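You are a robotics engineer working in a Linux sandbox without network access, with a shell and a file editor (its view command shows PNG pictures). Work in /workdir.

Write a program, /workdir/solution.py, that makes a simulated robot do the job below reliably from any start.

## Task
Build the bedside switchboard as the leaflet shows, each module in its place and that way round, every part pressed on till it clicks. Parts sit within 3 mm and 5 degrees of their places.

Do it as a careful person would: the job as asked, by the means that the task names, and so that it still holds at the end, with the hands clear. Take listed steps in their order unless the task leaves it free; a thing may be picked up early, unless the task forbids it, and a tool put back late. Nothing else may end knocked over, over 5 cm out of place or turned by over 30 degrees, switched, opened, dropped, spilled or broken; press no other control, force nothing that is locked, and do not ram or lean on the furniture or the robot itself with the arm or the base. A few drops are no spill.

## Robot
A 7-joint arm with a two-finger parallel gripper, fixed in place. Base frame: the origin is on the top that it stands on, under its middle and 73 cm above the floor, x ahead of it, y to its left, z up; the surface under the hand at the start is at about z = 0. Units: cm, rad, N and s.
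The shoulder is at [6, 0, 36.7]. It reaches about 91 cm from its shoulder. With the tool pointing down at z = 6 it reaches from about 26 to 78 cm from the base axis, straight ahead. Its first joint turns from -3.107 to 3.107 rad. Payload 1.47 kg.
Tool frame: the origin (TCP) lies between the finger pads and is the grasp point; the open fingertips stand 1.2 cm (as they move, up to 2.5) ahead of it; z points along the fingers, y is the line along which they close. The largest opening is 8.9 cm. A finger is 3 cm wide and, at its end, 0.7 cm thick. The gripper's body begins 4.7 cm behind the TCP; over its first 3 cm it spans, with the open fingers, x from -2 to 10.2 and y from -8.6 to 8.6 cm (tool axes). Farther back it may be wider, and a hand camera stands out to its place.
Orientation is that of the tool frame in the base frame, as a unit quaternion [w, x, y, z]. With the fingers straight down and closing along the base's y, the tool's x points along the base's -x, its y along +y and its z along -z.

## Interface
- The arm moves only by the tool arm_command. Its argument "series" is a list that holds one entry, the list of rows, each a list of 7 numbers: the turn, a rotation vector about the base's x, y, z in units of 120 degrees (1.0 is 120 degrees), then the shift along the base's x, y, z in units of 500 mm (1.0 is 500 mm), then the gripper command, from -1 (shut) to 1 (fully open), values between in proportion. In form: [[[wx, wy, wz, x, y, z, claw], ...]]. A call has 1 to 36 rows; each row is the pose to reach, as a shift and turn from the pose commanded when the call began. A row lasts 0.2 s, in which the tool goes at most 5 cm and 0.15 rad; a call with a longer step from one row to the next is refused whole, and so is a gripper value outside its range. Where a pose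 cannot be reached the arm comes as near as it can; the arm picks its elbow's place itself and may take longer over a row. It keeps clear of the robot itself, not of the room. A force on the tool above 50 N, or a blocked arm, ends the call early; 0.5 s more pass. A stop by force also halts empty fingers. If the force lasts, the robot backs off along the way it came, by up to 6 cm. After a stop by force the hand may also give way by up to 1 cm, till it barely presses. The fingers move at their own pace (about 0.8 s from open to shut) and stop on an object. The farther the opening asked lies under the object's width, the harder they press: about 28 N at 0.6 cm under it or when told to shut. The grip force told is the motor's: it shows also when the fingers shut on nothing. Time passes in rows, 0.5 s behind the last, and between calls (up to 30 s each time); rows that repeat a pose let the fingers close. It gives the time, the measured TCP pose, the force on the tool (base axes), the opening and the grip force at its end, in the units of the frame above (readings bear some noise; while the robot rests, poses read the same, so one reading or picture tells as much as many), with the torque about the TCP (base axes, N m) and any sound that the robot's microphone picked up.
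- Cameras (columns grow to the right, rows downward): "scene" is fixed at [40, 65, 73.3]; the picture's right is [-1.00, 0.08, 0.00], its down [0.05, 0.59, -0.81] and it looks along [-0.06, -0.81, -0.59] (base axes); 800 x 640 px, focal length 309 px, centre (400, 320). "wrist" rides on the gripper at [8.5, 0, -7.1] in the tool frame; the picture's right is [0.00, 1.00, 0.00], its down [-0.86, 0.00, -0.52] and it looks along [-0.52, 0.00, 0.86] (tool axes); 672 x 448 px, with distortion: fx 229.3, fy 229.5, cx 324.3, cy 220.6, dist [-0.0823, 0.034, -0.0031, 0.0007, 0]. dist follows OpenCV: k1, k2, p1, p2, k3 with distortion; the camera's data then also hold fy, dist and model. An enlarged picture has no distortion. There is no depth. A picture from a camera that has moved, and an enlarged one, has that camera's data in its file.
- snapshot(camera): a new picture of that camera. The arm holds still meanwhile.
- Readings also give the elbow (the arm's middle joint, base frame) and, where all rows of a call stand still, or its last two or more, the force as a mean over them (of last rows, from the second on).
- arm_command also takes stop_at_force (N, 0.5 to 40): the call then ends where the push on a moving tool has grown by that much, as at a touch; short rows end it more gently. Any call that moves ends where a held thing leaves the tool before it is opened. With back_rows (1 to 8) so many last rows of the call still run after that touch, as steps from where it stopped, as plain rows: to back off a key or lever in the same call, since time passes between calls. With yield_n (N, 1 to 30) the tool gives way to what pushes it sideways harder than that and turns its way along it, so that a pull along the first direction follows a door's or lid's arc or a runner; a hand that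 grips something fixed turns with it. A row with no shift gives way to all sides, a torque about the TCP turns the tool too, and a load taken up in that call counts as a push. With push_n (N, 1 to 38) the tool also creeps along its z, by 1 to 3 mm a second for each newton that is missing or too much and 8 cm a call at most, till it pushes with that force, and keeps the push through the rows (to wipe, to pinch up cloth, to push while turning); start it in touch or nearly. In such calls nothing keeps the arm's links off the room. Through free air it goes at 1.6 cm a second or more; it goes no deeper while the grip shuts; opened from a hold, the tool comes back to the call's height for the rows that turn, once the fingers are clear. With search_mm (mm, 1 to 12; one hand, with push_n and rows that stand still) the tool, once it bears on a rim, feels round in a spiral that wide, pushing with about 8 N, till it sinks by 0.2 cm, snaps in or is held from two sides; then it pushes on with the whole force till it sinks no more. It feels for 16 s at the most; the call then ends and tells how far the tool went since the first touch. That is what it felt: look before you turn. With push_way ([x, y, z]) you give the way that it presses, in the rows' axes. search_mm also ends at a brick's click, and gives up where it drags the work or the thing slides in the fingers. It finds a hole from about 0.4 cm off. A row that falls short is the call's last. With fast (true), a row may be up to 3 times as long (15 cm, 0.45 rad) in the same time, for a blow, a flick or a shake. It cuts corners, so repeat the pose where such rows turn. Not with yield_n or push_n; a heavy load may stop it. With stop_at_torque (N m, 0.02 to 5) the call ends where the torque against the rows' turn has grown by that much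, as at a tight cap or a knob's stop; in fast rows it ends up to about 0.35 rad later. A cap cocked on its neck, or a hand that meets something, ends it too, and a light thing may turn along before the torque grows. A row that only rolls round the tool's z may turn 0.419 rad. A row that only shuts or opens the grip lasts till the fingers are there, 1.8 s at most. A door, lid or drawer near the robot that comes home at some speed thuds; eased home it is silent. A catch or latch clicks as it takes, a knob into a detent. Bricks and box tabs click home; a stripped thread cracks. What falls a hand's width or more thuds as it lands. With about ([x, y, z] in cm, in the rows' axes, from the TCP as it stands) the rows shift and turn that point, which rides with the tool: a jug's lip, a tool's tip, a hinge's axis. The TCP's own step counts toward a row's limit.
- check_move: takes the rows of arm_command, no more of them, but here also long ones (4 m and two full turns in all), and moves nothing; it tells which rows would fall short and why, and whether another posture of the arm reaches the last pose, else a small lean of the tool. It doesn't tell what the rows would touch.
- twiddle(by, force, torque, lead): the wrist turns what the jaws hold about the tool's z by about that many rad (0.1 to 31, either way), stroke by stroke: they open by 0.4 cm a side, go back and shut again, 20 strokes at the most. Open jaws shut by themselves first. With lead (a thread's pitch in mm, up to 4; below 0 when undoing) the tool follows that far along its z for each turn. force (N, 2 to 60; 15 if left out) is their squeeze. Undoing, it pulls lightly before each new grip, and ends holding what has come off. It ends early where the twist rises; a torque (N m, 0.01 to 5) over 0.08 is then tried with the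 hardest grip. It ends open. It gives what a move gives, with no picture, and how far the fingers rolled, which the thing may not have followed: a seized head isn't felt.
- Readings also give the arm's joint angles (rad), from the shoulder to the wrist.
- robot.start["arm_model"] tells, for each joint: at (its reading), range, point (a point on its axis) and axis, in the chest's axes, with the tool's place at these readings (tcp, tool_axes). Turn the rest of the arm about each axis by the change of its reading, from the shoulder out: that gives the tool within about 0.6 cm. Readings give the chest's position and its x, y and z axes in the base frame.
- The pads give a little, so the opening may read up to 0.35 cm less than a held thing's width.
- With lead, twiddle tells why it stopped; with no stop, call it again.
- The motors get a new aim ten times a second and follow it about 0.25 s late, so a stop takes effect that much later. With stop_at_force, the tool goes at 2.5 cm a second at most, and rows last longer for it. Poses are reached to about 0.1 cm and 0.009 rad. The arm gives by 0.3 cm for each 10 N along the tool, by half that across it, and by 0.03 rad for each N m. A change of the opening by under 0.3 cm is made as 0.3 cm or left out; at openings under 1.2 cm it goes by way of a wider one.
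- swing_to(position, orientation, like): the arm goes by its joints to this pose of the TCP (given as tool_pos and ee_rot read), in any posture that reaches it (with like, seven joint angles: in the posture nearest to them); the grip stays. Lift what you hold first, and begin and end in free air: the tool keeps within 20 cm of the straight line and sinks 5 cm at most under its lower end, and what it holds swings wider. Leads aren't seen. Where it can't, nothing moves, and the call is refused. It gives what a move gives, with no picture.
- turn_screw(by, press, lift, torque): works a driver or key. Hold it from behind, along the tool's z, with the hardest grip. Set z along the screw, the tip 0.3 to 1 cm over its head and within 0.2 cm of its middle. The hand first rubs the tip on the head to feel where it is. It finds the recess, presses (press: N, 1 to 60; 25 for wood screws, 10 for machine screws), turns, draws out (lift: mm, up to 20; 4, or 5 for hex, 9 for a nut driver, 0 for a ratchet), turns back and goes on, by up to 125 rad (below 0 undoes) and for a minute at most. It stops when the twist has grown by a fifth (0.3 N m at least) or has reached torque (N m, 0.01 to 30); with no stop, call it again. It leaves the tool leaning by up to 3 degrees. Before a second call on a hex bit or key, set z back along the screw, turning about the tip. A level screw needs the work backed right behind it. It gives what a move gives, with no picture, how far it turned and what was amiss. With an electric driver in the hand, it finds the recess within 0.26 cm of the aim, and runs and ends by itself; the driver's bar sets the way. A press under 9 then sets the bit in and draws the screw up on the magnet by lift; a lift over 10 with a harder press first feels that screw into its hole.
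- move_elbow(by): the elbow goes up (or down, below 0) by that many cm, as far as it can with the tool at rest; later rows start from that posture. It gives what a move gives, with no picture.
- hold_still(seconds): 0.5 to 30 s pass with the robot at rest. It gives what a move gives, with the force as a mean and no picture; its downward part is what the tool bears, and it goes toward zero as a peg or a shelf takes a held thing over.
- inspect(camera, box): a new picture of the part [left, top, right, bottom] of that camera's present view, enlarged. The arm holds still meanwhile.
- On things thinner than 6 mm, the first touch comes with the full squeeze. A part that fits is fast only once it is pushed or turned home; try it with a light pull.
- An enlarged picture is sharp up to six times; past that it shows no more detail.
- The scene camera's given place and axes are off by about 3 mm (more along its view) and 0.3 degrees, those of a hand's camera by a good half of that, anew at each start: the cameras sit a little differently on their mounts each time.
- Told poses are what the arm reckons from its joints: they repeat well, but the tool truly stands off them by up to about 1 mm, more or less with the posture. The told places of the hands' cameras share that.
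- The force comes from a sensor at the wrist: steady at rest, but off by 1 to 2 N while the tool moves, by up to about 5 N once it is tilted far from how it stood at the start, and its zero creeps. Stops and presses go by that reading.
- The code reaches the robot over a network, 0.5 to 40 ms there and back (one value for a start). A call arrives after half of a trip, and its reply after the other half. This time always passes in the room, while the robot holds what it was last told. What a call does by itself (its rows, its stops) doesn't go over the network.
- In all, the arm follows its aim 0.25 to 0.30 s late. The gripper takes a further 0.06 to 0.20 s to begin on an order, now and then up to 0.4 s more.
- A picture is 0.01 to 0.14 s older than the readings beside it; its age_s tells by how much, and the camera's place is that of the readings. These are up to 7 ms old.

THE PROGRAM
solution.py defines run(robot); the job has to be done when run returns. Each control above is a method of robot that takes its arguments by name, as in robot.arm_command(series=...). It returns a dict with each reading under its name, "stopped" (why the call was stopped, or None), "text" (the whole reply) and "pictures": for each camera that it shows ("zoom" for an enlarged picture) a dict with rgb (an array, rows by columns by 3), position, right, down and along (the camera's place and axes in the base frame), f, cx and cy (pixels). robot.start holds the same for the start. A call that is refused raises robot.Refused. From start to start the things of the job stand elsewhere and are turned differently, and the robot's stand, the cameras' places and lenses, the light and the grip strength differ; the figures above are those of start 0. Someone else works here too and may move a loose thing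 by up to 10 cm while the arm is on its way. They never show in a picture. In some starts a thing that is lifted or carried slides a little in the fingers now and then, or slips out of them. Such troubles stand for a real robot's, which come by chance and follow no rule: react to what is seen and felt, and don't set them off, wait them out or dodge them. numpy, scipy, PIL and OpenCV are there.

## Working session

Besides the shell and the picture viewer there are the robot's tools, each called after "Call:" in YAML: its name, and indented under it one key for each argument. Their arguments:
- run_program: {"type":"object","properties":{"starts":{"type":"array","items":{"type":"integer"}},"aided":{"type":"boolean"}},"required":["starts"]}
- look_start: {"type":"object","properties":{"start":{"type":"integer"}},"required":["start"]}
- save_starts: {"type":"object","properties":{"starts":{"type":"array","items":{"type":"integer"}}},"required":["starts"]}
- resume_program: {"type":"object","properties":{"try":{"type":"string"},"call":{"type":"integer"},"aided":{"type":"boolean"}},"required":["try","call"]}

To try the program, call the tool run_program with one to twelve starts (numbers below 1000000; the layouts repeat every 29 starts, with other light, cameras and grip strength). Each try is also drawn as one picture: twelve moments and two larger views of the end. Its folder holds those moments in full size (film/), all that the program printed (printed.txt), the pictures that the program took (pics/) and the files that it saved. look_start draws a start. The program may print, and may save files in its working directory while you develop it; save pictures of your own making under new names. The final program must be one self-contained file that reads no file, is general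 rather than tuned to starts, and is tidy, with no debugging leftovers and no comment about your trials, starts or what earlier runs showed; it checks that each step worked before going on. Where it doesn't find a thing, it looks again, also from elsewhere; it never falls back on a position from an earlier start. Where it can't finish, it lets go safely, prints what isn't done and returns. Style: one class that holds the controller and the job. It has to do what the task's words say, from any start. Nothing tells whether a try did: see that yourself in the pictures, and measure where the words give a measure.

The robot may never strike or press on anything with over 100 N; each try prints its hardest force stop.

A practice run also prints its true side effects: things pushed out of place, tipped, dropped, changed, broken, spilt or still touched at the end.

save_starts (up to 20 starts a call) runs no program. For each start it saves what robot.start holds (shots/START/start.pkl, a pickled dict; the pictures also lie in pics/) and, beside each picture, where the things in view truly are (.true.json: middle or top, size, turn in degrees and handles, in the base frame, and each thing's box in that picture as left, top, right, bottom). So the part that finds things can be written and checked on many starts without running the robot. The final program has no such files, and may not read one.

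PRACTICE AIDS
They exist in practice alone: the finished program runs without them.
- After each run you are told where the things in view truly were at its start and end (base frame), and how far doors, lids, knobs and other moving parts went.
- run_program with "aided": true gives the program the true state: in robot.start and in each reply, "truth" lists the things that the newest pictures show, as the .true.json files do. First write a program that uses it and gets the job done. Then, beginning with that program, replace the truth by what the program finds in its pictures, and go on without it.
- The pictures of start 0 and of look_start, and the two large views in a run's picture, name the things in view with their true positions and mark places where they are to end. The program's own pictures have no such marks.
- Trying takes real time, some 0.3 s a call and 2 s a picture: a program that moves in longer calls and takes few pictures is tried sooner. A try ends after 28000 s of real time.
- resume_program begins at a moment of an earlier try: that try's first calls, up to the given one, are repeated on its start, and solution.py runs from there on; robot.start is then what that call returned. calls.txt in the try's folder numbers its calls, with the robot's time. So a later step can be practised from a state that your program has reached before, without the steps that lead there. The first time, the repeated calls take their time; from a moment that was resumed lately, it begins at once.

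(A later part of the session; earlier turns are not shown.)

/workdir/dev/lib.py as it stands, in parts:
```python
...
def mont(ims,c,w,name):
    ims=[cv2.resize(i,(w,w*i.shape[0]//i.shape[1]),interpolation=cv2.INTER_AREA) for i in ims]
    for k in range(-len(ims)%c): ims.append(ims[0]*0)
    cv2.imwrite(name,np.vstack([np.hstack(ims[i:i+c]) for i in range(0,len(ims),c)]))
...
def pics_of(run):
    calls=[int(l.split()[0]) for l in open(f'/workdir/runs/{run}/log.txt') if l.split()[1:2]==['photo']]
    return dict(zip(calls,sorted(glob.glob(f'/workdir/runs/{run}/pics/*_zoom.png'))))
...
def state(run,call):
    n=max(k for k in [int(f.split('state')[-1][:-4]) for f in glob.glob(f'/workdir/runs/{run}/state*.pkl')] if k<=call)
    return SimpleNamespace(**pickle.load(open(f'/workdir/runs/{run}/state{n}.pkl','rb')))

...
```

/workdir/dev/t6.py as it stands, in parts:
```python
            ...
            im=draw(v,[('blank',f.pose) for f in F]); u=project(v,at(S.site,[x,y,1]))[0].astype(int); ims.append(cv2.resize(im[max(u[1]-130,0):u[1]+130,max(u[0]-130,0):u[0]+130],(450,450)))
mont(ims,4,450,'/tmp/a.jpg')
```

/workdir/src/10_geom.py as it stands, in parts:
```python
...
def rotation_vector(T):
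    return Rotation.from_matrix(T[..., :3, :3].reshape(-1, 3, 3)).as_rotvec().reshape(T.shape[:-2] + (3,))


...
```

```bash
cd /workdir; sed -n '80,200p' runs/027_start23/log.txt | grep -v "photo\|<look\|view_from_above\|travel" | cut -c1-190 | head -90
```

```text
== step 0 grid call 60 cpu 62
   seat [-0.02 -0.01 -0.  ] -0.0038 
66 118.2 grip<pick<do_step  [ 0.02  0.05 20.98] w 6.29 F [-0.1  0.2  0. ]   
   confirm grid [-23.59 -13.69   2.29] up 1.00 m 0.83 moved [ 0.01 -0.17 -0.  ] True 
69 123.6 approach<pick<do_step {'stop_at_force': 6} [-26.74 -13.2    4.37] w 6.29 F [0.  0.4 0.1]   
70 125.0 pick<do_step  [-26.84 -13.27   4.52] w 4.84 F [-0.5  2.5  2.6]   
71 126.9 withdraw<pick<do_step  [-26.66 -13.22   8.83] w 4.84 F [-0.1  0.5 -1.3]   
   hold grid [-0.03  0.2   0.07] [-0.  0.  0.] 
75 134.2 set_in<do_step {'stop_at_force': 4} [-0.13  3.27  9.43] w 4.84 F [ 0.   0.6 -1.4]   STOP stopped in row 12: the force on the tool changed by as much as was asked; the commanded pose
76 151.8 push<set_in<do_step {'push_n': 8, 'search_mm': 4} [-0.17  3.09  8.87] w 4.87 F [ 6.7 -2.3  6.6]   
77 154.2 let_go<do_step  [-0.16  3.07  8.85] w 5.68 F [ 0.   0.6 -0.3]   
78 155.3 do_step  [-0.11  2.74 11.63] w 5.68 F [ 0.3  0.8 -0.1]   
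79 156.8 grip<press_home<do_step  [-0.12  2.74 11.61] w 0.0 F [ 0.3  0.7 -0.3]   
81 161.9 press_home<do_step {'stop_at_force': 5} [-0.02  0.   10.2 ] w 0.0 F [-0.1  0.5  0.5]   STOP stopped in row 7: the force on the tool changed by as much as was asked; the commanded po
82 164.4 push<press<press_home {'push_n': 36, 'yield_n': 2} [-0.31  0.2  10.14] w 0.0 F [-1.  -0.3 33.6]   
83 165.9 push<press<press_home {'push_n': 2, 'yield_n': 2} [ 0.19 -0.19 10.13] w 0.0 F [0.8 0.8 3.7]   
84 166.9 press_home<do_step  [ 0.41 -0.34 12.98] w 0.0 F [ 0.2  0.7 -0.3]   
86 170.4 press_home<do_step {'stop_at_force': 5} [ 0.    0.   10.19] w 0.0 F [0.  0.3 1. ]   STOP stopped in row 7: the force on the tool changed by as much as was asked; the commanded pose 
87 172.9 push<press<press_home {'push_n': 36, 'yield_n': 2} [-0.28  0.17 10.14] w 0.0 F [-1.7 -0.9 34.8]   
88 174.4 push<press<press_home {'push_n': 2, 'yield_n': 2} [ 0.24 -0.23 10.17] w 0.0 F [1.5 2.2 3.2]   
89 175.5 press_home<do_step  [ 0.33 -0.33 12.95] w 0.0 F [ 0.2  0.9 -0.3]   
91 179.3 press_home<do_step {'stop_at_force': 5} [-8.53  0.01 10.18] w 0.0 F [0.  0.5 0.7]   STOP stopped in row 7: the force on the tool changed by as much as was asked; the commanded pose 
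92 181.4 push<press<press_home {'push_n': 36, 'yield_n': 2} [-9.04  0.21 10.15] w 0.0 F [-1.  -2.1 36. ]   
93 183.2 push<press<press_home {'push_n': 2, 'yield_n': 2} [-8.42 -0.18 10.19] w 0.0 F [0.4 2.5 2.8]   
94 184.4 press_home<do_step  [-8.19 -0.21 13.  ] w 0.0 F [ 0.2  0.5 -0.2]   
96 188.0 press_home<do_step {'stop_at_force': 5} [ 0.01 -0.08 10.19] w 0.0 F [0.5 0.8 0.3]   STOP stopped in row 7: the force on the tool changed by as much as was asked; the commanded pose 
97 190.1 push<press<press_home {'push_n': 36, 'yield_n': 2} [-0.22  0.07 10.13] w 0.0 F [ 0.1 -1.3 33.8]   
98 194.1 push<press<press_home {'push_n': 2, 'yield_n': 2} [ 0.32 -0.29 10.14] w 0.0 F [1.5 2.5 2.9]   
99 195.7 press_home<do_step  [ 0.5  -0.44 12.92] w 0.0 F [ 0.3  0.7 -0.4]   
101 199.8 press_home<do_step {'stop_at_force': 5} [ 8.63 -0.04  9.83] w 0.0 F [0.5 1.2 0.7]   STOP stopped in row 7: the force on the tool changed by as much as was asked; the commanded pose
102 201.0 push<press<press_home {'push_n': 36, 'yield_n': 2} [ 8.6  -0.04  9.83] w 0.0 F [-0.5  0.5  0.8]   STOP stopped in row 3: the force on the tool passed its limit at 50 N (the reading
103 202.5 push<press<press_home {'push_n': 2, 'yield_n': 2} [ 8.59 -0.    9.82] w 0.0 F [-0.5  0.2  2.9]   
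104 203.6 press_home<do_step  [ 8.58 -0.01 12.73] w 0.0 F [ 0.3  0.9 -0.2]   
106 207.9 press_home<do_step {'stop_at_force': 5} [ 0.1  -0.08 10.18] w 0.0 F [-0.3  0.1  0.8]   STOP stopped in row 7: the force on the tool changed by as much as was asked; the commanded p
107 210.0 push<press<press_home {'push_n': 36, 'yield_n': 2} [-0.24  0.12 10.14] w 0.0 F [ 0.1 -0.9 33.9]   
108 211.5 push<press<press_home {'push_n': 2, 'yield_n': 2} [ 0.25 -0.28 10.15] w 0.0 F [1.7 2.2 3.2]   
109 212.6 press_home<do_step  [ 0.52 -0.42 12.89] w 0.0 F [ 0.2  0.7 -0.2]   
111 216.5 press_home<do_step {'stop_at_force': 5} [-0.01 -6.84  9.81] w 0.0 F [0.2 0.9 0.5]   STOP stopped in row 7: the force on the tool changed by as much as was asked; the commanded pose
112 219.1 push<press<press_home {'push_n': 36, 'yield_n': 2} [-0.02 -6.86  9.77] w 0.0 F [-2.  -1.4 36.2]   
113 220.6 push<press<press_home {'push_n': 2, 'yield_n': 2} [ 0.5  -7.15  9.76] w 0.0 F [0.  1.4 4.7]   
114 221.7 press_home<do_step  [ 0.67 -7.26 12.63] w 0.0 F [ 0.3  0.7 -0.2]   
116 225.4 press_home<do_step {'stop_at_force': 5} [ 0.04 -0.08 10.19] w 0.0 F [0.2 0.  0.6]   STOP stopped in row 7: the force on the tool changed by as much as was asked; the commanded pose
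117 227.5 push<press<press_home {'push_n': 36, 'yield_n': 2} [-0.28  0.15 10.13] w 0.0 F [ 0.5 -1.1 33.9]   
118 229.0 push<press<press_home {'push_n': 2, 'yield_n': 2} [ 0.29 -0.26 10.15] w 0.0 F [0.9 2.  3.3]   
119 230.7 press_home<do_step  [ 0.48 -0.37 12.96] w 0.0 F [ 0.4  1.  -0.5]   
121 234.4 press_home<do_step {'stop_at_force': 5} [-0.06  6.8  10.19] w 0.0 F [0.4 0.8 0.3]   STOP stopped in row 7: the force on the tool changed by as much as was asked; the commanded pose
122 236.5 push<press<press_home {'push_n': 36, 'yield_n': 2} [-0.06  6.87 10.12] w 0.0 F [-1.3 -1.7 35.4]   
123 238.0 push<press<press_home {'push_n': 2, 'yield_n': 2} [ 0.44  6.44 10.15] w 0.0 F [1.4 1.9 3.4]   
124 239.1 press_home<do_step  [ 0.6   6.27 12.95] w 0.0 F [0.5 0.7 0. ]   
126 242.9 press_home<do_step {'stop_at_force': 5} [ 0.03 -0.03 10.19] w 0.0 F [1.  0.3 0.8]   STOP stopped in row 7: the force on the tool changed by as much as was asked; the commanded pose
127 245.4 push<press<press_home {'push_n': 36, 'yield_n': 2} [-0.33  0.18 10.13] w 0.0 F [-2.  -1.  34.9]   
128 246.9 push<press<press_home {'push_n': 2, 'yield_n': 2} [ 0.2  -0.2  10.14] w 0.0 F [1.5 2.1 2.9]   
129 248.0 press_home<do_step  [ 0.38 -0.33 12.96] w 0.0 F [ 0.5  1.  -0.1]   
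!!  the grid won't click home
== step 0 grid call 129 cpu 78
131 265.0 press_home<do_step {'stop_at_force': 5} [ 0.01 -0.01 10.18] w 0.0 F [0.1 0.5 0.5]   STOP stopped in row 7: the force on the tool changed by as much as was asked; the commanded pose
132 267.1 push<press<press_home {'push_n': 36, 'yield_n': 2} [-0.22  0.13 10.13] w 0.0 F [-2.2 -1.2 35.1]   
133 268.6 push<press<press_home {'push_n': 2, 'yield_n': 2} [ 0.38 -0.27 10.15] w 0.0 F [1.4 1.9 2.2]   
134 269.7 press_home<do_step  [ 0.49 -0.43 12.98] w 0.0 F [ 0.5  0.5 -0.1]   
136 273.2 press_home<do_step {'stop_at_force': 5} [ 0.   -0.06 10.19] w 0.0 F [0.3 0.5 0.1]   STOP stopped in row 7: the force on the tool changed by as much as was asked; the commanded pose
137 275.3 push<press<press_home {'push_n': 36, 'yield_n': 2} [-0.25  0.13 10.11] w 0.0 F [-0.9  0.2 33.9]   
138 276.8 push<press<press_home {'push_n': 2, 'yield_n': 2} [ 0.29 -0.21 10.16] w 0.0 F [1.1 2.  3.7]   
139 278.3 press_home<do_step  [ 0.39 -0.33 12.99] w 0.0 F [0.4 0.9 0. ]   
141 282.3 press_home<do_step {'stop_at_force': 5} [-8.55  0.   10.19] w 0.0 F [0.1 0.5 1.1]   STOP stopped in row 7: the force on the tool changed by as much as was asked; the commanded pose
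142 284.6 push<press<press_home {'push_n': 36, 'yield_n': 2} [-8.77  0.09 10.15] w 0.0 F [-0.9 -1.2 33.9]   
143 286.1 push<press<press_home {'push_n': 2, 'yield_n': 2} [-8.25 -0.2  10.16] w 0.0 F [1.4 2.1 4.2]   
144 287.2 press_home<do_step  [-7.99 -0.32 12.89] w 0.0 F [0.3 0.9 0. ]   
146 290.9 press_home<do_step {'stop_at_force': 5} [ 0.    0.   10.19] w 0.0 F [0.4 0.5 1. ]   STOP stopped in row 7: the force on the tool changed by as much as was asked; the commanded pose
147 292.9 push<press<press_home {'push_n': 36, 'yield_n': 2} [-0.08  0.15 10.11] w 0.0 F [-1.4 -2.7 35.2]   
148 294.8 push<press<press_home {'push_n': 2, 'yield_n': 2} [ 0.43 -0.24 10.13] w 0.0 F [0.5 1.5 4.4]   
149 295.9 press_home<do_step  [ 0.58 -0.38 12.98] w 0.0 F [ 0.6  0.2 -0.7]   
151 299.8 press_home<do_step {'stop_at_force': 5} [ 8.5  -0.04  9.84] w 0.0 F [0.6 1.1 2.1]   STOP stopped in row 7: the force on the tool changed by as much as was asked; the commanded pose
152 301.9 push<press<press_home {'push_n': 36, 'yield_n': 2} [ 8.6  -0.05  9.73] w 0.0 F [-2.8 -2.8 36.4]   
153 303.4 push<press<press_home {'push_n': 2, 'yield_n': 2} [ 9.13 -0.52  9.76] w 0.0 F [-0.7  0.6  4.2]   
154 304.6 press_home<do_step  [ 9.14 -0.51 12.66] w 0.0 F [ 0.2  0.8 -0.1]   
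156 308.3 press_home<do_step {'stop_at_force': 5} [ 0.07 -0.05 10.19] w 0.0 F [-0.3  0.   1.4]   STOP stopped in row 7: the force on the tool changed by as much as was asked; the commanded p
157 310.4 push<press<press_home {'push_n': 36, 'yield_n': 2} [ 0.06 -0.02 10.09] w 0.0 F [-0.7 -3.  35.4]   
158 312.3 push<press<press_home {'push_n': 2, 'yield_n': 2} [ 0.66 -0.43 10.14] w 0.0 F [1.5 2.1 2.5]   
159 313.4 press_home<do_step  [ 0.79 -0.51 13.02] w 0.0 F [ 0.3  0.6 -0.1]   
161 317.4 press_home<do_step {'stop_at_force': 5} [ 0.02 -6.79  9.87] w 0.0 F [0.4 0.6 0.7]   STOP stopped in row 7: the force on the tool changed by as much as was asked; the commanded pose
162 319.5 push<press<press_home {'push_n': 36, 'yield_n': 2} [-0.05 -6.79  9.72] w 0.0 F [-1.6 -1.9 36.1]   
163 321.0 push<press<press_home {'push_n': 2, 'yield_n': 2} [ 0.39 -6.98  9.84] w 0.0 F [2.  1.8 3.8]   
164 322.2 press_home<do_step  [ 0.64 -7.17 12.64] w 0.0 F [ 0.1  0.8 -0.1]   
166 326.0 press_home<do_step {'stop_at_force': 5} [ 0.02 -0.02  9.86] w 0.0 F [0.3 0.8 0. ]   STOP stopped in row 7: the force on the tool changed by as much as was asked; the commanded pose
167 328.1 push<press<press_home {'push_n': 36, 'yield_n': 2} [-0.05  0.01  9.72] w 0.0 F [-1.8 -0.8 35.5]  HEARD snap 
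168 330.1 push<press<press_home {'push_n': 2, 'yield_n': 2} [ 0.4  -0.25  9.76] w 0.0 F [0.8 1.9 3.4]   
169 331.3 press_home<do_step  [ 0.51 -0.38 12.53] w 0.0 F [ 0.3  0.8 -0.2]   
== step 1 indicator call 169 cpu 91
```

```bash
cd /workdir; sed -n '296,570p' runs/027_start23/log.txt | grep -v "photo\|<look\|view_from_above\|travel\|stock\|missing" | cut -c1-165 | head -150
```

```text
257 499.8 withdraw<put<rearrange  [-25.09 -13.59   7.45] w 5.71 F [0.7 1.1 0.7]   
258 501.2 grip<pick<do_step  [-25.12 -13.62   7.46] w 6.0 F [0.8 1.6 0.4]   
   confirm switch [-21.79  -8.12   3.35] up 1.00 m 0.81 moved [-0.12 -0.22 -0.  ] True 
262 507.7 approach<pick<do_step {'stop_at_force': 6} [-21.55  -7.66   6.52] w 6.0 F [0.1 1.  0. ]   
263 509.5 pick<do_step  [-21.57  -7.65   6.56] w 4.47 F [0.7 0.9 0.6]   
264 511.1 withdraw<pick<do_step  [-21.55  -7.65  11.02] w 4.47 F [ 0.2  0.6 -0.1]   
!!  the switch slipped out of the fingers
== step 3 switch call 266 cpu 94
   on work []
   confirm dimmer [ 1.04 11.14  2.77] up 0.04 m 0.66 moved [-0.09 -0.01 -0.  ] True 
   confirm blank [ 6.81 11.64  2.77] up 0.04 m 0.66 moved [-0.18 -0.13  0.  ] True 
   confirm switch [-4.98 11.58  2.77] up 0.04 m 0.64 moved [-0.12 -0.1   0.  ] True 
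   confirm cover [27.02 -2.62  2.32] up 1.00 m 0.61 moved [ 0.02 -0.08  0.  ] True 
   confirm dimmer [ 1.1  11.27  2.77] up 0.04 m 0.66 moved [ 0.09 -0.05  0.  ] True 
   confirm charger [-24.92  16.96   2.77] up 0.04 m 0.68 moved [ 0.05 -0.11 -0.  ] True 
   confirm blank [ 6.81 11.61  2.77] up 0.04 m 0.58 moved [-0.03 -0.   -0.  ] True 
   confirm fan [-13.5   11.56   2.77] up 0.04 m 0.48 moved [-0.05 -0.   -0.  ] True 
   confirm red [44.47 10.23  1.07] up 0.04 m 0.64 moved [-0.04  0.08 -0.  ] True 
   confirm switch [-5.   11.63  2.77] up 0.04 m 0.61 moved [ 0.05  0.03 -0.  ] True 
   confirm knob [  4.05 -11.8    2.45] up 1.00 m 0.65 moved [-0.23 -0.06  0.  ] True 
   confirm knob [ -7.78 -13.71   2.45] up 1.00 m 0.65 moved [-0.12 -0.12 -0.  ] True 
   confirm socket [15.84 10.94  3.35] up 1.00 m 0.59 moved [-0.04 -0.08 -0.  ] True 
   confirm socket [15.84 10.97  3.35] up 1.00 m 0.54 moved [ 0.03 -0.01 -0.  ] True 
   confirm blank [ 6.83 11.73  2.77] up 0.04 m 0.48 moved [-0.11  0.02  0.  ] True 
349 670.6 grip<pick<rearrange  [16.48 17.89 17.94] w 4.81 F [0.1 0.6 0.2]   
   confirm switch [-4.93 11.64  2.77] up 0.04 m 0.66 moved [ 0.03 -0.04 -0.  ] True 
352 675.7 approach<pick<rearrange {'stop_at_force': 6} [-4.41 12.61  5.4 ] w 4.81 F [ 0.4  1.3 -0.2]   
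353 677.1 pick<rearrange<<genexpr>  [-4.43 12.61  5.44] w 4.0 F [0.2 1.2 0. ]   
354 678.7 withdraw<pick<rearrange  [-4.38 12.59  9.9 ] w 4.0 F [ 0.1  0.9 -0.8]   
357 685.4 put<rearrange<<genexpr> {'stop_at_force': 3} [-22.34  -8.56   5.52] w 4.0 F [0.2 0.9 0.3]   STOP stopped in row 11: the force on the tool changed by as muc
358 686.5 let_go<put<rearrange  [-22.35  -8.56   5.51] w 5.19 F [ 0.4  1.2 -0.3]   
359 688.3 withdraw<put<rearrange  [-22.63  -9.11  10.58] w 5.19 F [ 0.3  0.9 -0.4]   
360 690.2 grip<pick<rearrange  [-22.66  -9.12  10.55] w 5.92 F [ 0.3  1.3 -0.5]   
   confirm switch [-22.73  -9.4    2.77] up 0.04 m 0.84 moved [-0.02 -0.16 -0.  ] True 
363 695.0 approach<pick<rearrange {'stop_at_force': 6} [-23.58 -10.91   4.98] w 5.92 F [ 0.3  1.7 -0.3]   
364 697.4 pick<rearrange<<genexpr>  [-23.58 -10.91   5.01] w 4.47 F [0.3 1.4 0. ]   
365 699.1 withdraw<pick<rearrange  [-23.55 -10.92   9.43] w 4.47 F [ 0.4  1.2 -0.6]   
368 707.0 put<rearrange<<genexpr> {'stop_at_force': 3} [-21.98  -5.81   5.24] w 4.47 F [ 0.7 -0.8  1.4]   STOP stopped in row 11: the force on the tool changed by as
369 708.1 let_go<put<rearrange  [-21.98  -5.82   5.24] w 5.71 F [ 0.5 -0.5  0.9]   
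370 709.7 withdraw<put<rearrange  [-21.94  -2.24   8.87] w 5.71 F [ 0.2 -0.1  0.5]   
371 711.2 grip<pick<do_step  [-21.97  -2.24   8.88] w 6.0 F [ 0.4 -0.5  0.5]   
   confirm switch [-21.84  -7.89   3.35] up 1.00 m 0.79 moved [ 0.07 -0.18 -0.  ] True 
375 717.2 approach<pick<do_step {'stop_at_force': 6} [-21.88  -7.43   6.55] w 6.0 F [ 0.   0.5 -0.3]   
376 719.0 pick<do_step  [-21.87  -7.43   6.54] w 4.47 F [ 0.1  0.8 -0.2]   
377 720.7 withdraw<pick<do_step  [-21.83  -7.42  11.04] w 4.47 F [ 0.1  0.7 -0.7]   
   hold switch [-0.12  0.09  0.13] [0. 0. 0.] 
381 725.2 set_in<do_step {'stop_at_force': 4} [-0.77  3.59 15.76] w 4.47 F [0.6 0.3 0.7]   STOP stopped in row 2: the force on the tool changed by as much as was ask
382 742.5 push<set_in<do_step {'push_n': 8, 'search_mm': 4} [-0.9   3.76 15.69] w 4.47 F [-1.   1.3  6.1]   
383 759.9 push<set_in<do_step {'push_n': 8, 'search_mm': 4} [-0.89  3.85 15.57] w 4.52 F [1.6 2.2 5.5]   
384 776.8 push<set_in<do_step {'push_n': 8, 'search_mm': 4} [-0.44  3.68 15.59] w 4.52 F [1.9 3.2 9. ]   
385 779.0 set_in<do_step  [-0.41  3.57 15.44] w 4.52 F [ 0.5 -0.1  6.8]   
   hold switch [ 0.01  0.06 -0.04] [-0.  0.  0.] 
387 780.5 set_in<do_step {'stop_at_force': 4} [-0.4   3.58 15.37] w 4.52 F [ 0.9  0.8 -0.6]   STOP stopped in row 2: the force on the tool changed by as much as was 
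388 797.9 push<set_in<do_step {'push_n': 8, 'search_mm': 5} [-0.96  3.8  15.31] w 4.52 F [-2.1  2.   7. ]   
389 815.7 push<set_in<do_step {'push_n': 8, 'search_mm': 5} [-1.49  4.04 15.28] w 4.52 F [-1.8  1.7  7.5]   
390 832.6 push<set_in<do_step {'push_n': 8, 'search_mm': 5} [-1.85  3.69 15.5 ] w 4.52 F [1.4 0.4 4.9]   
391 835.9 set_in<do_step  [-0.45  3.65 15.3 ] w 4.52 F [0.6 0.6 0.7]   
   hold switch [ 0.02  0.03 -0.09] [-0.  0.  0.] 
393 837.4 set_in<do_step {'stop_at_force': 4} [-0.59  3.67 15.31] w 4.52 F [0.5 0.6 0.4]   STOP stopped in row 2: the force on the tool changed by as much as was ask
394 854.6 push<set_in<do_step {'push_n': 8, 'search_mm': 6} [-1.2   3.8  15.26] w 4.52 F [-2.6  1.4  7.6]   
395 871.9 push<set_in<do_step {'push_n': 8, 'search_mm': 6} [-1.81  4.06 15.27] w 4.52 F [-0.3  0.1  7.2]   
396 888.8 push<set_in<do_step {'push_n': 8, 'search_mm': 6} [-2.42  3.84 15.26] w 4.52 F [-2.3 -0.5  9.4]   
397 890.9 set_in<do_step  [-0.63  3.8  15.3 ] w 4.52 F [0.9 2.3 3.4]   
!!  the switch won't go into its place
400 898.3 put<recover {'stop_at_force': 3} [-22.1   -7.27   6.47] w 4.52 F [0.6 0.5 0. ]   STOP stopped in row 10: the force on the tool changed by as much as was as
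401 899.8 let_go<put<recover  [-22.1   -7.27   6.46] w 5.71 F [0.5 0.3 0.1]   
402 902.5 withdraw<put<recover  [-22.15  -7.27  11.52] w 5.71 F [ 0.4  0.5 -0.2]   
== step 3 switch call 402 cpu 137
403 904.1 grip<pick<do_step  [-22.06  -7.24  11.51] w 6.0 F [0.3 0.7 0. ]   
   confirm switch [-21.86  -7.75   3.35] up 1.00 m 0.78 moved [ 0.12 -0.05 -0.  ] True 
406 908.0 approach<pick<do_step {'stop_at_force': 6} [-21.86  -7.19   6.5 ] w 6.0 F [ 0.4  0.5 -0.6]   
407 909.8 pick<do_step  [-21.82  -7.2    6.52] w 4.47 F [ 0.2  0.6 -0.3]   
408 911.4 withdraw<pick<do_step  [-21.77  -7.27  10.95] w 4.47 F [ 0.4  0.8 -0.6]   
   hold switch [-0.08  0.16  0.05] [0. 0. 0.] 
412 916.0 set_in<do_step {'stop_at_force': 4} [-0.63  3.54 15.42] w 4.47 F [ 0.5  0.5 -0.1]   STOP stopped in row 2: the force on the tool changed by as much as was 
413 933.1 push<set_in<do_step {'push_n': 8, 'search_mm': 4} [-0.66  3.62 15.42] w 4.47 F [-2.4 -0.4  7. ]   
414 950.0 push<set_in<do_step {'push_n': 8, 'search_mm': 4} [-0.73  3.64 15.42] w 4.47 F [-0.4 -0.5  6.3]   
415 967.3 push<set_in<do_step {'push_n': 8, 'search_mm': 4} [-0.74  3.66 15.41] w 4.47 F [-1.9 -0.4  7.7]   
416 969.7 set_in<do_step  [-0.51  3.68 15.42] w 4.47 F [0.5 0.5 3.9]   
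   hold switch [-0.08  0.06  0.11] [0. 0. 0.] 
418 971.0 set_in<do_step {'stop_at_force': 4} [-0.46  3.65 15.42] w 4.47 F [0.6 0.9 0.7]   STOP stopped in row 2: the force on the tool changed by as much as was ask
419 988.3 push<set_in<do_step {'push_n': 8, 'search_mm': 5} [-1.04  3.68 15.4 ] w 4.47 F [-2.7  0.2  7.4]   
420 1005.2 push<set_in<do_step {'push_n': 8, 'search_mm': 5} [-1.49  4.04 15.4 ] w 4.47 F [-1.4  1.1  6.2]   
421 1022.5 push<set_in<do_step {'push_n': 8, 'search_mm': 5} [-1.97  3.85 15.59] w 4.47 F [2.  0.1 5.4]   
422 1024.8 set_in<do_step  [-0.26  3.57 15.4 ] w 4.47 F [ 0.7  0.5 -0.2]   
   hold switch [-0.   -0.04  0.  ] [-0.  0.  0.] 
424 1026.3 set_in<do_step {'stop_at_force': 4} [-0.55  3.73 15.38] w 4.47 F [0.6 0.7 0.1]   STOP stopped in row 2: the force on the tool changed by as much as was as
425 1043.6 push<set_in<do_step {'push_n': 8, 'search_mm': 6} [-1.1   3.83 15.35] w 4.47 F [-2.2  0.3  7.3]   
426 1060.5 push<set_in<do_step {'push_n': 8, 'search_mm': 6} [-1.71  3.99 15.38] w 4.47 F [-1.9  1.1  6.8]   
427 1077.8 push<set_in<do_step {'push_n': 8, 'search_mm': 6} [-2.33  4.13 15.36] w 4.47 F [-2.6  0.4  8. ]   
428 1080.1 set_in<do_step  [-0.3   3.79 15.36] w 4.47 F [0.9 0.9 0.6]   
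!!  the switch won't go into its place
431 1087.8 put<recover {'stop_at_force': 3} [-22.02  -6.93   6.48] w 4.47 F [0.6 0.3 0.4]   STOP stopped in row 11: the force on the tool changed by as much as was a
432 1089.8 let_go<put<recover  [-22.06  -7.03   6.48] w 5.71 F [ 0.9  0.2 -0.2]   
433 1091.3 withdraw<put<recover  [-21.95  -7.02  11.56] w 5.71 F [ 0.9  0.4 -0.1]   
== step 3 switch call 433 cpu 138
434 1092.8 grip<pick<do_step  [-21.97  -6.99  11.54] w 6.0 F [ 0.6  0.5 -0.3]   
   confirm switch [-21.8   -7.48   3.35] up 1.00 m 0.79 moved [ 0.19 -0.08 -0.  ] True 
437 1096.9 approach<pick<do_step {'stop_at_force': 6} [-21.81  -6.91   6.62] w 6.0 F [0.7 0.3 0.2]   
438 1098.7 pick<do_step  [-21.83  -6.89   6.66] w 4.47 F [0.8 0.4 0. ]   
439 1100.2 withdraw<pick<do_step  [-21.79  -6.92  11.09] w 4.47 F [ 1.2  0.5 -0.4]   
   hold switch [-0.13  0.11  0.13] [0. 0. 0.] 
443 1104.7 set_in<do_step {'stop_at_force': 4} [-0.49  3.65 15.56] w 4.47 F [0.7 0.5 0.1]   STOP stopped in row 2: the force on the tool changed by as much as was as
444 1122.0 push<set_in<do_step {'push_n': 8, 'search_mm': 4} [-0.5   3.64 15.56] w 4.47 F [-1.4  1.6  7.6]   
445 1139.2 push<set_in<do_step {'push_n': 8, 'search_mm': 4} [-0.48  3.62 15.56] w 4.47 F [0.  0.4 7.9]   
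446 1156.2 push<set_in<do_step {'push_n': 8, 'search_mm': 4} [-0.47  3.61 15.55] w 4.47 F [-0.7  0.6  6.7]   
447 1158.2 set_in<do_step  [-0.37  3.75 15.57] w 4.47 F [0.1 0.3 3.7]   
   hold switch [-0.06  0.03  0.05] [0. 0. 0.] 
449 1159.6 set_in<do_step {'stop_at_force': 4} [-0.31  3.69 15.57] w 4.47 F [1.1 0.4 0.6]   STOP stopped in row 2: the force on the tool changed by as much as was as
450 1176.8 push<set_in<do_step {'push_n': 8, 'search_mm': 5} [-0.76  4.   15.57] w 4.47 F [-0.8  1.4  6.8]   
451 1193.7 push<set_in<do_step {'push_n': 8, 'search_mm': 5} [-1.21  3.62 15.8 ] w 4.47 F [ 1.8 -1.4  6.9]   
452 1211.0 push<set_in<do_step {'push_n': 8, 'search_mm': 5} [-1.52  3.97 15.73] w 4.47 F [ 4.1 -1.7 11.6]   
453 1213.1 set_in<do_step  [-0.5   3.36 15.51] w 4.47 F [0.1 2.2 4.4]   
   hold switch [ 0.06 -0.   -0.01] [-0.  0.  0.] 
455 1214.4 set_in<do_step {'stop_at_force': 4} [-0.47  3.36 15.51] w 4.47 F [ 0.4 -0.1  0.6]   STOP stopped in row 2: the force on the tool changed by as much as was
456 1231.7 push<set_in<do_step {'push_n': 8, 'search_mm': 6} [-1.12  3.51 15.5 ] w 4.47 F [-2.4  1.1  7.3]   
457 1248.6 push<set_in<do_step {'push_n': 8, 'search_mm': 6} [-1.66  3.81 15.49] w 4.47 F [-0.1  0.   6.5]   
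458 1265.5 push<set_in<do_step {'push_n': 8, 'search_mm': 6} [-2.13  3.22 15.46] w 4.47 F [-1.   0.   7.8]   
459 1268.2 set_in<do_step  [-0.23  3.68 15.5 ] w 4.47 F [0.2 0.  0.2]   
!!  the switch won't go into its place
462 1274.7 put<recover {'stop_at_force': 3} [-21.93  -6.69   6.61] w 4.47 F [ 0.  -0.5  1. ]   
463 1275.8 let_go<put<recover  [-21.95  -6.7    6.51] w 5.71 F [ 0.1  0.  -0.2]   
464 1277.4 withdraw<put<recover  [-21.87  -6.62  11.61] w 5.71 F [ 0.6 -0.2 -0.2]   
== step 3 switch call 464 cpu 138
465 1278.8 grip<pick<do_step  [-21.88  -6.58  11.63] w 6.0 F [ 0.6 -0.1 -0.1]   
   confirm switch [-21.77  -7.32   3.35] up 1.00 m 0.78 moved [ 0.18 -0.03 -0.  ] True 
468 1282.8 approach<pick<do_step {'stop_at_force': 6} [-21.75  -6.77   6.58] w 6.0 F [ 0.6  0.  -0.1]   
469 1284.6 pick<do_step  [-21.78  -6.77   6.61] w 4.47 F [ 0.4 -0.7  2.3]   
470 1285.9 withdraw<pick<do_step  [-21.82  -6.77  10.77] w 3.6 F [0.6 0.  0.3]   STOP stopped in row 4: the held thing left the tool; the commanded pose is now the m
!!  the switch slipped out of the fingers
== step 3 switch call 470 cpu 138
```

```bash
cd /workdir; sed -n '303,325p;569,708p' runs/027_start23/log.txt | grep -v "<look\|travel\|stock\|missing\|confirm\|views_of<s[ue][ra][vr][ec][yh] " | cut -c1-165 | head -70; cd dev; rm -f /tmp/*.jpg; python3 - <<'EOF'
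from lib import *
run='027_start23'
P=pics_of(run); ks=[k for k in P if 243<=k<=246 or 267<=k<=280][:6]+[380,386]+[k for k in P if 471<=k<=486][:4]
print(ks)
ims=[]
for k in ks:
    im=cv2.imread(P[k]); im=(255*(im/255)**.7).astype(np.uint8); im=cv2.resize(im,(400,400)); cv2.putText(im,str(k),(5,20),0,.7,(0,255,0),2); ims.append(im)
mont(ims,4,400,'/tmp/a.jpg')
EOF
```

```text
263 509.5 pick<do_step  [-21.57  -7.65   6.56] w 4.47 F [0.7 0.9 0.6]   
264 511.1 withdraw<pick<do_step  [-21.55  -7.65  11.02] w 4.47 F [ 0.2  0.6 -0.1]   
!!  the switch slipped out of the fingers
== step 3 switch call 266 cpu 94
267 515.6 grip<view_from_above<search_work  [-0.74  3.58 15.49] w 8.87 F [0.3 0.8 0.2]   
269 photo view_from_above<search_work [209, 50, 436, 270]
271 photo views_of<search_work [246, 88, 404, 248]
273 photo views_of<search_work [248, 90, 406, 224]
275 photo views_of<search_work [244, 84, 396, 229]
277 photo views_of<search_work [253, 118, 394, 213]
   on work []
== step 3 switch call 470 cpu 138
471 1287.4 grip<view_from_above<search_work  [-21.8   -6.8   10.74] w 8.84 F [ 0.6 -0.1 -0.1]   
473 photo view_from_above<search_work [210, 49, 436, 270]
475 photo views_of<search_work [247, 88, 404, 249]
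477 photo views_of<search_work [240, 89, 399, 224]
479 photo views_of<search_work [237, 87, 391, 230]
482 photo views_of<search_work [260, 127, 388, 228]
   on work ['switch [-1.3   3.54  7.94] up 0.85 m 0.59']
546 1431.8 grip<pick<rearrange  [21.5  10.15 18.41] w 3.6 F [ 0.1  0.1 -0.5]   
548 photo pick<rearrange [274, 120, 371, 254]
549 1438.2 approach<pick<rearrange {'stop_at_force': 6} [-1.33  2.   11.74] w 3.6 F [ 0.4 -0.3  0.2]   
550 1440.4 pick<rearrange<<genexpr>  [-1.31  2.01 11.75] w 2.23 F [-0.2 -1.   2.4]   
551 1442.9 ease_out<pick<rearrange {'push_n': 5, 'yield_n': 2} [-1.18  1.95 13.39] w 2.23 F [ 0.6  0.2 -0.4]   
552 1445.8 ease_out<pick<rearrange {'push_n': 5, 'yield_n': 2} [-1.17  1.98 15.59] w 2.23 F [ 0.4  0.  -0.4]   
553 1447.5 withdraw<pick<rearrange  [-1.25  1.92 20.11] w 2.23 F [ 0.7 -0.1 -0.8]   
555 1454.4 put<rearrange<<genexpr> {'stop_at_force': 3} [-24.76   0.51   5.91] w 2.23 F [0.3 0.  1.2]   STOP stopped in row 11: the force on the tool changed by as m
556 1455.8 let_go<put<rearrange  [-24.76   0.51   5.9 ] w 3.45 F [0.8 0.  0.1]   
557 1457.4 withdraw<put<rearrange  [-26.89  -0.86  10.23] w 3.45 F [ 0.6 -0.1  0.1]   
558 1458.8 grip<pick<do_step  [-26.91  -0.84  10.28] w 5.92 F [0.4 0.4 0.3]   
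560 photo pick<do_step [255, 168, 393, 277]
561 1464.9 approach<pick<do_step {'stop_at_force': 6} [-22.05   2.7    6.51] w 5.92 F [ 0.5  0.1 -0.1]   
562 1466.8 pick<do_step  [-22.08   2.69   6.54] w 4.47 F [0.3 0.  0.3]   
563 1468.3 withdraw<pick<do_step  [-22.07   2.67  10.99] w 4.47 F [ 0.6 -0.3 -0.6]   
566 photo check_hold<set_in [257, 215, 389, 320]
   hold switch [-0.09  0.17  0.17] [0. 0. 0.] 
567 1475.3 set_in<do_step {'stop_at_force': 4} [-0.43  3.68 12.16] w 4.47 F [0.5 0.1 0.5]   STOP stopped in row 7: the force on the tool changed by as much as was as
568 1483.8 push<set_in<do_step {'push_n': 8, 'search_mm': 4} [-0.57  3.25 10.61] w 4.47 F [1.  0.5 0.8]   STOP stopped in row 3: it sank and bears again, or is held 
569 1486.3 push<press<set_in {'push_n': 25, 'yield_n': 2} [-0.55  3.3   9.9 ] w 4.47 F [ 0.3 -1.3 21.3]  HEARD snap 
570 1488.0 push<press<set_in {'push_n': 2, 'yield_n': 2} [-0.53  3.29  9.91] w 4.47 F [ 0.2 -0.7  7.6]   
571 1489.5 let_go<do_step  [-0.52  3.28  9.91] w 5.31 F [ 0.6  0.  -0.7]   
572 1490.6 do_step  [-0.37  3.14 12.55] w 5.31 F [ 0.2 -0.1 -0.5]   
== step 4 switch call 572 cpu 189
[246, 269, 271, 273, 275, 277, 380, 386, 473, 475, 477, 479]
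```

View /tmp/a.jpg

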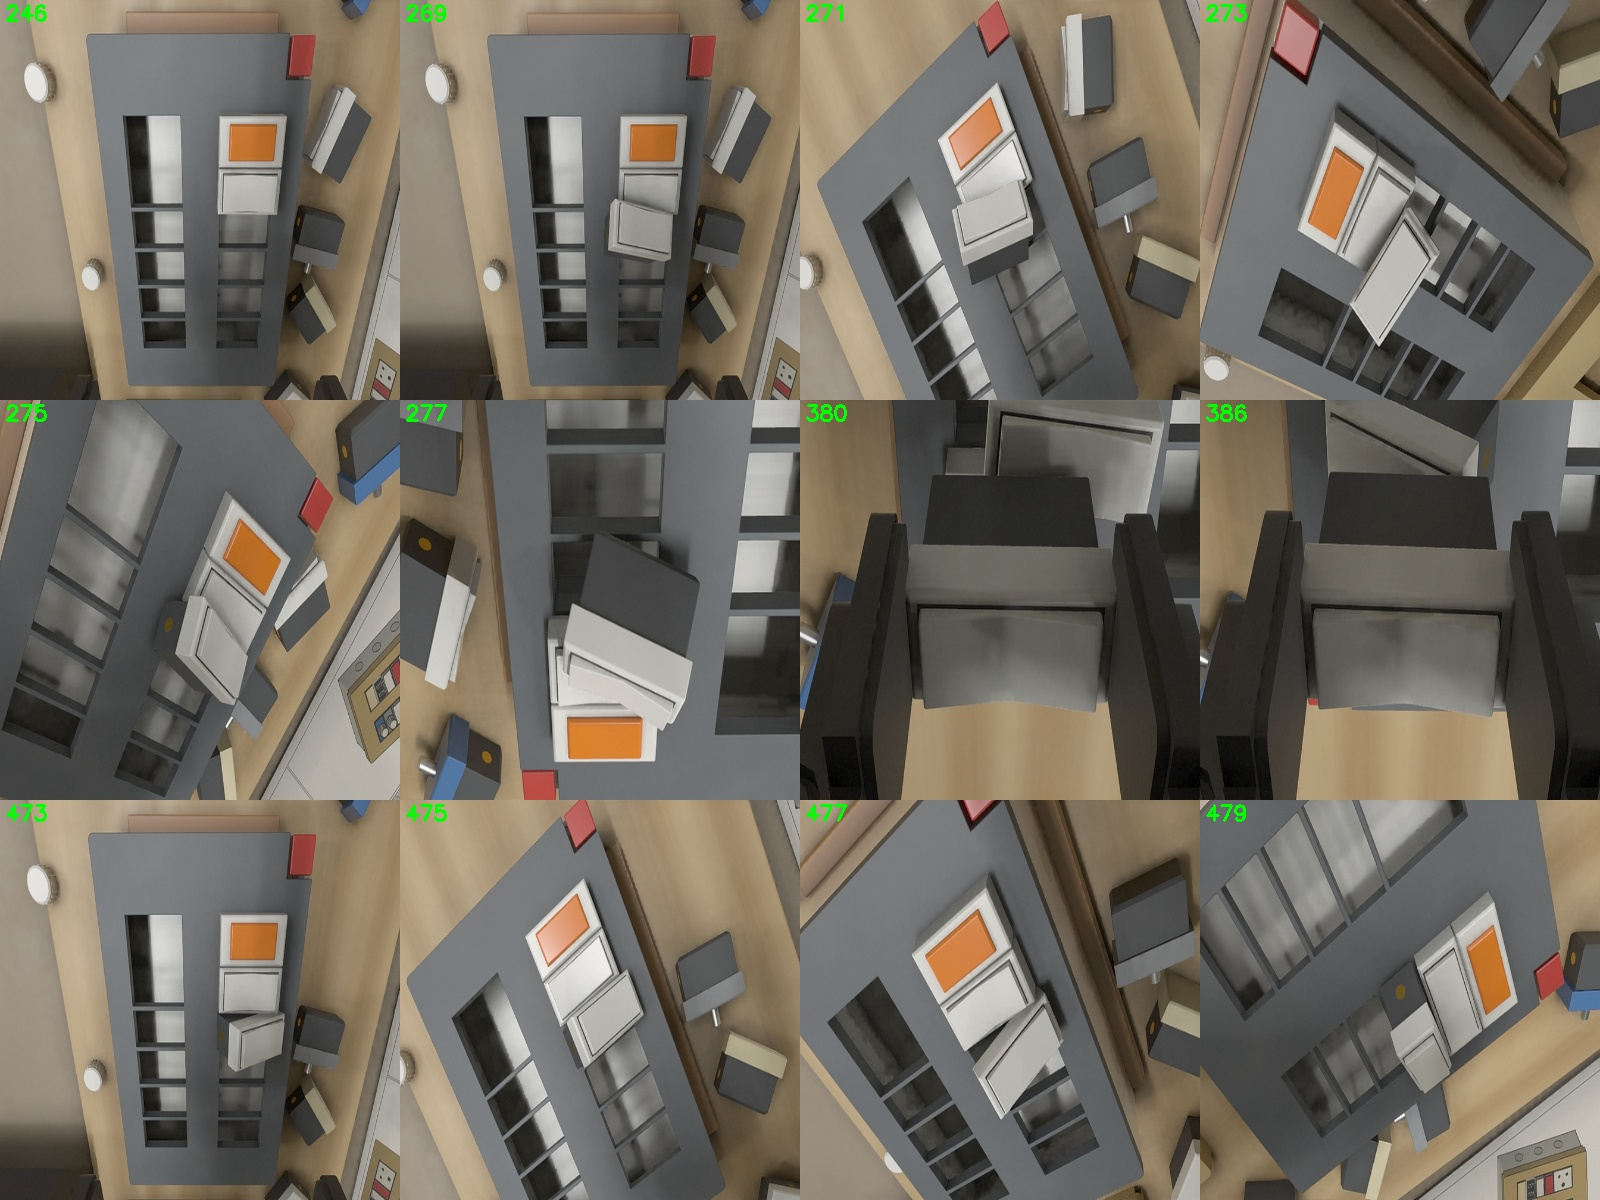

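```bash
cd /workdir; sed -n '1,80p' runs/027_start23/log.txt | grep -v "photo" | cut -c1-130 | head -50; cd dev; python3 - <<'EOF'
from lib import *
for r in sorted(glob.glob('/workdir/runs/02[67]_start*')):
    r=r.split('/')[-1]
    try: S=state(r,70)
    except Exception as e: print(r,e); continue
    print(r,S.mount[:3,3],rotation_vector(S.mount)*1000,np.mean([p.match for p in S.loose]).round(2))
EOF
```

```text
1 1.8 find_site  [27.11 23.56 33.82] w 8.87 F [-0.1  0.1 -0.1]   
2 4.0 <genexpr><travel<look  [37.22 -8.87 38.56] w 8.87 F [-0.1  0.2 -0.3]   
4 6.3 <genexpr><travel<look  [ 33.61 -20.6   37.74] w 8.87 F [-0.1  0.5 -0.3] dq 0.49  STOP the arm was blocked; the commanded pos
5 7.3 <genexpr><travel<look  [ 32.89 -21.23  37.51] w 8.87 F [ 0.3  0.8 -0.7] dq 0.54  STOP the arm was blocked (hand on something
6 8.3 <genexpr><travel<look  [ 32.71 -21.25  37.48] w 8.87 F [-0.1  0.8 -0.3] dq 0.79  STOP the arm was blocked (hand on something
7 9.2 <genexpr><travel<look  [ 32.68 -21.19  37.46] w 8.87 F [ 0.   0.4 -0.4] dq 0.59  STOP the arm was blocked; the commanded pos
8 10.1 <genexpr><travel<look  [ 32.89 -21.13  37.55] w 8.87 F [ 0.1  0.5 -0.6] dq 0.62  STOP the arm was blocked (hand on somethin
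9 11.1 <genexpr><travel<look  [ 32.72 -21.42  37.42] w 8.87 F [-0.2  0.8 -0.5] dq 0.59  STOP the arm was blocked (hand on somethin
10 13.6 <genexpr><travel<look  [31.22 17.64 39.58] w 8.87 F [ 0.2  0.2 -0.4]   
12 15.4 <genexpr><travel<look  [ 5.6   4.73 29.32] w 8.87 F [-0.1  0.2 -0.1]   
15 17.5 <genexpr><travel<look  [-10.52  10.01  26.73] w 8.87 F [ 0.1 -0.4  0.5]   
18 19.8 <genexpr><travel<look  [ 0.05 -9.15 27.71] w 8.87 F [0.5 0.6 0.6]   
21 22.2 <genexpr><travel<look  [18.98 11.84 20.09] w 8.87 F [-0.7 -0.5 -0.1]   
24 23.6 <genexpr><travel<look  [16.98  1.32 19.24] w 8.87 F [-0.3 -1.1  0.6]   
25 25.3 <genexpr><travel<look  [-5.65  1.12 35.54] w 8.87 F [0.  0.  0.7]   
26 26.8 <genexpr><travel<look  [-29.12   7.59  29.1 ] w 8.87 F [-0.2  0.2  0.2]   
29 29.3 <genexpr><travel<look  [-34.53   6.98  29.6 ] w 8.87 F [ 0.1  0.5 -0.1]   
32 31.6 <genexpr><travel<look  [-31.19  -9.81  27.28] w 8.87 F [ 0.2  0.8 -0.6]   
35 34.3 <genexpr><travel<look  [-16.95  14.    20.72] w 8.87 F [-0.3 -0.6  0.1]   
38 36.1 <genexpr><travel<look  [-4.97  3.27 35.76] w 8.87 F [ 0.  -0.7  0.1]   
39 37.0 <genexpr><travel<look  [-0.95 -0.4  41.76] w 8.87 F [-0.4 -0.9  0.3]   
40 39.4 <genexpr><travel<look  [38.83  7.57 29.12] w 8.87 F [0.  0.  0.1]   
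43 41.3 <genexpr><travel<look  [36.11  0.   26.22] w 8.87 F [-0.2 -0.8  0.8]   
44 43.6 <genexpr><travel<look  [23.5  10.06 26.73] w 8.87 F [0.2 0.2 0.6] dq 0.10  
47 46.4 <genexpr><travel<look  [28.88  0.5  29.48] w 8.87 F [0.6 0.7 0.7]   
50 51.5 <genexpr><travel<look  [44.46 10.07 26.7 ] w 8.87 F [-0.2  0.1  0.1]   
   confirm grid [-23.76 -13.7    2.29] up 1.00 m 0.71 moved [-0. -0. -0.] True 
   confirm cover [26.94 -2.63  2.32] up 1.00 m 0.75 moved [-0.01 -0.01  0.  ] True 
   stock grid [-23.76 -13.7    2.29] up 1.00 m 0.71
   stock cover [26.94 -2.63  2.32] up 1.00 m 0.75
   stock dimmer [ 1.04 11.27  2.77] up 0.04 m 0.83
   stock charger [-25.04  16.91   2.77] up 0.04 m 0.80
   stock blank [ 6.69 11.84  2.77] up 0.04 m 0.79
   stock switch [-31.35  10.7    2.77] up 0.04 m 0.77
   stock indicator [-43.09   8.64   1.88] up 0.03 m 0.75
   stock switch [-17.97   3.09   2.77] up 0.04 m 0.69
   stock fan [-13.56  11.64   2.77] up 0.04 m 0.67
   stock red [44.53 10.27  1.07] up 0.04 m 0.67
   stock switch [-5.1  11.71  2.77] up 0.04 m 0.65
   stock switch [34.13 10.09  2.77] up 0.04 m 0.56
   stock knob [  3.99 -11.58   2.45] up 1.00 m 0.69
   stock knob [ -7.9  -13.59   2.45] up 1.00 m 0.65
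   stock socket [15.75 10.98  3.35] up 1.00 m 0.68
   missing []
53 53.0 <genexpr><travel<look  [28.84  7.07 18.31] w 8.87 F [0.6 0.4 0.4]   
55 58.1 <genexpr><travel<look  [28.96  7.58 18.44] w 8.87 F [0.6 0.6 0.1]   
57 63.6 <genexpr><travel<look  [40.03  5.28 18.23] w 8.87 F [-0.1  0.6 -0.7]   
59 66.7 <genexpr><travel<look  [34.73 17.73 16.79] w 8.87 F [ 0.6 -0.3  0.7]   
   missing ['switch']
== step 0 grid call 60 cpu 62
026_start15 [ 0.02 -0.05  0.12] [2.13 0.69 0.53] 0.69
026_start29 [ 0.04 -0.09  0.16] [-0.52 -0.24  2.04] 0.78
026_start33 [-0.1   0.13  0.11] [-0.11 -4.12  3.49] 0.76
026_start35 [ 0.03 -0.01  0.14] [-0.24 -1.02  1.16] 0.82
026_start36 [0.1  0.04 0.12] [-2.06 -0.56 -1.59] 0.71
026_start43 [-0.04 -0.03  0.09] [-0.26 -2.86 -0.01] 0.78
026_start44 [ 0.02 -0.22  0.1 ] [ 4.58 -0.96 -1.24] 0.82
026_start67 [ 0.01  0.04 -0.1 ] [-2.98 -0.85 -0.32] 0.8
027_start20 [-0.05 -0.04 -0.06] [-2.38  0.53  2.86] 0.82
027_start21 [ 0.02 -0.01  0.2 ] [-0.54 -1.67 -3.45] 0.77
027_start22 [0.09 0.02 0.08] [-0.86 -0.5  -0.17] 0.72
027_start23 [-0.08  0.06 -0.11] [ 0.57 -2.49  0.32] 0.72
027_start24 [-0.03  0.07 -0.04] [-0.26 -2.1   1.1 ] 0.8
027_start25 [ 0.16 -0.08  0.32] [-2.31  1.61 -1.05] 0.81
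027_start26 [ 0.12 -0.14 -0.05] [ 1.68 -0.12  1.43] 0.83
027_start27 [ 0.01 -0.07 -0.01] [-1.05  0.18  1.73] 0.83
027_start28 [-0.03  0.07  0.19] [ 0.09 -1.24 -3.  ] 0.74
027_start96 [-0.01  0.02 -0.03] [-2.71 -0.36 -0.27] 0.77
```

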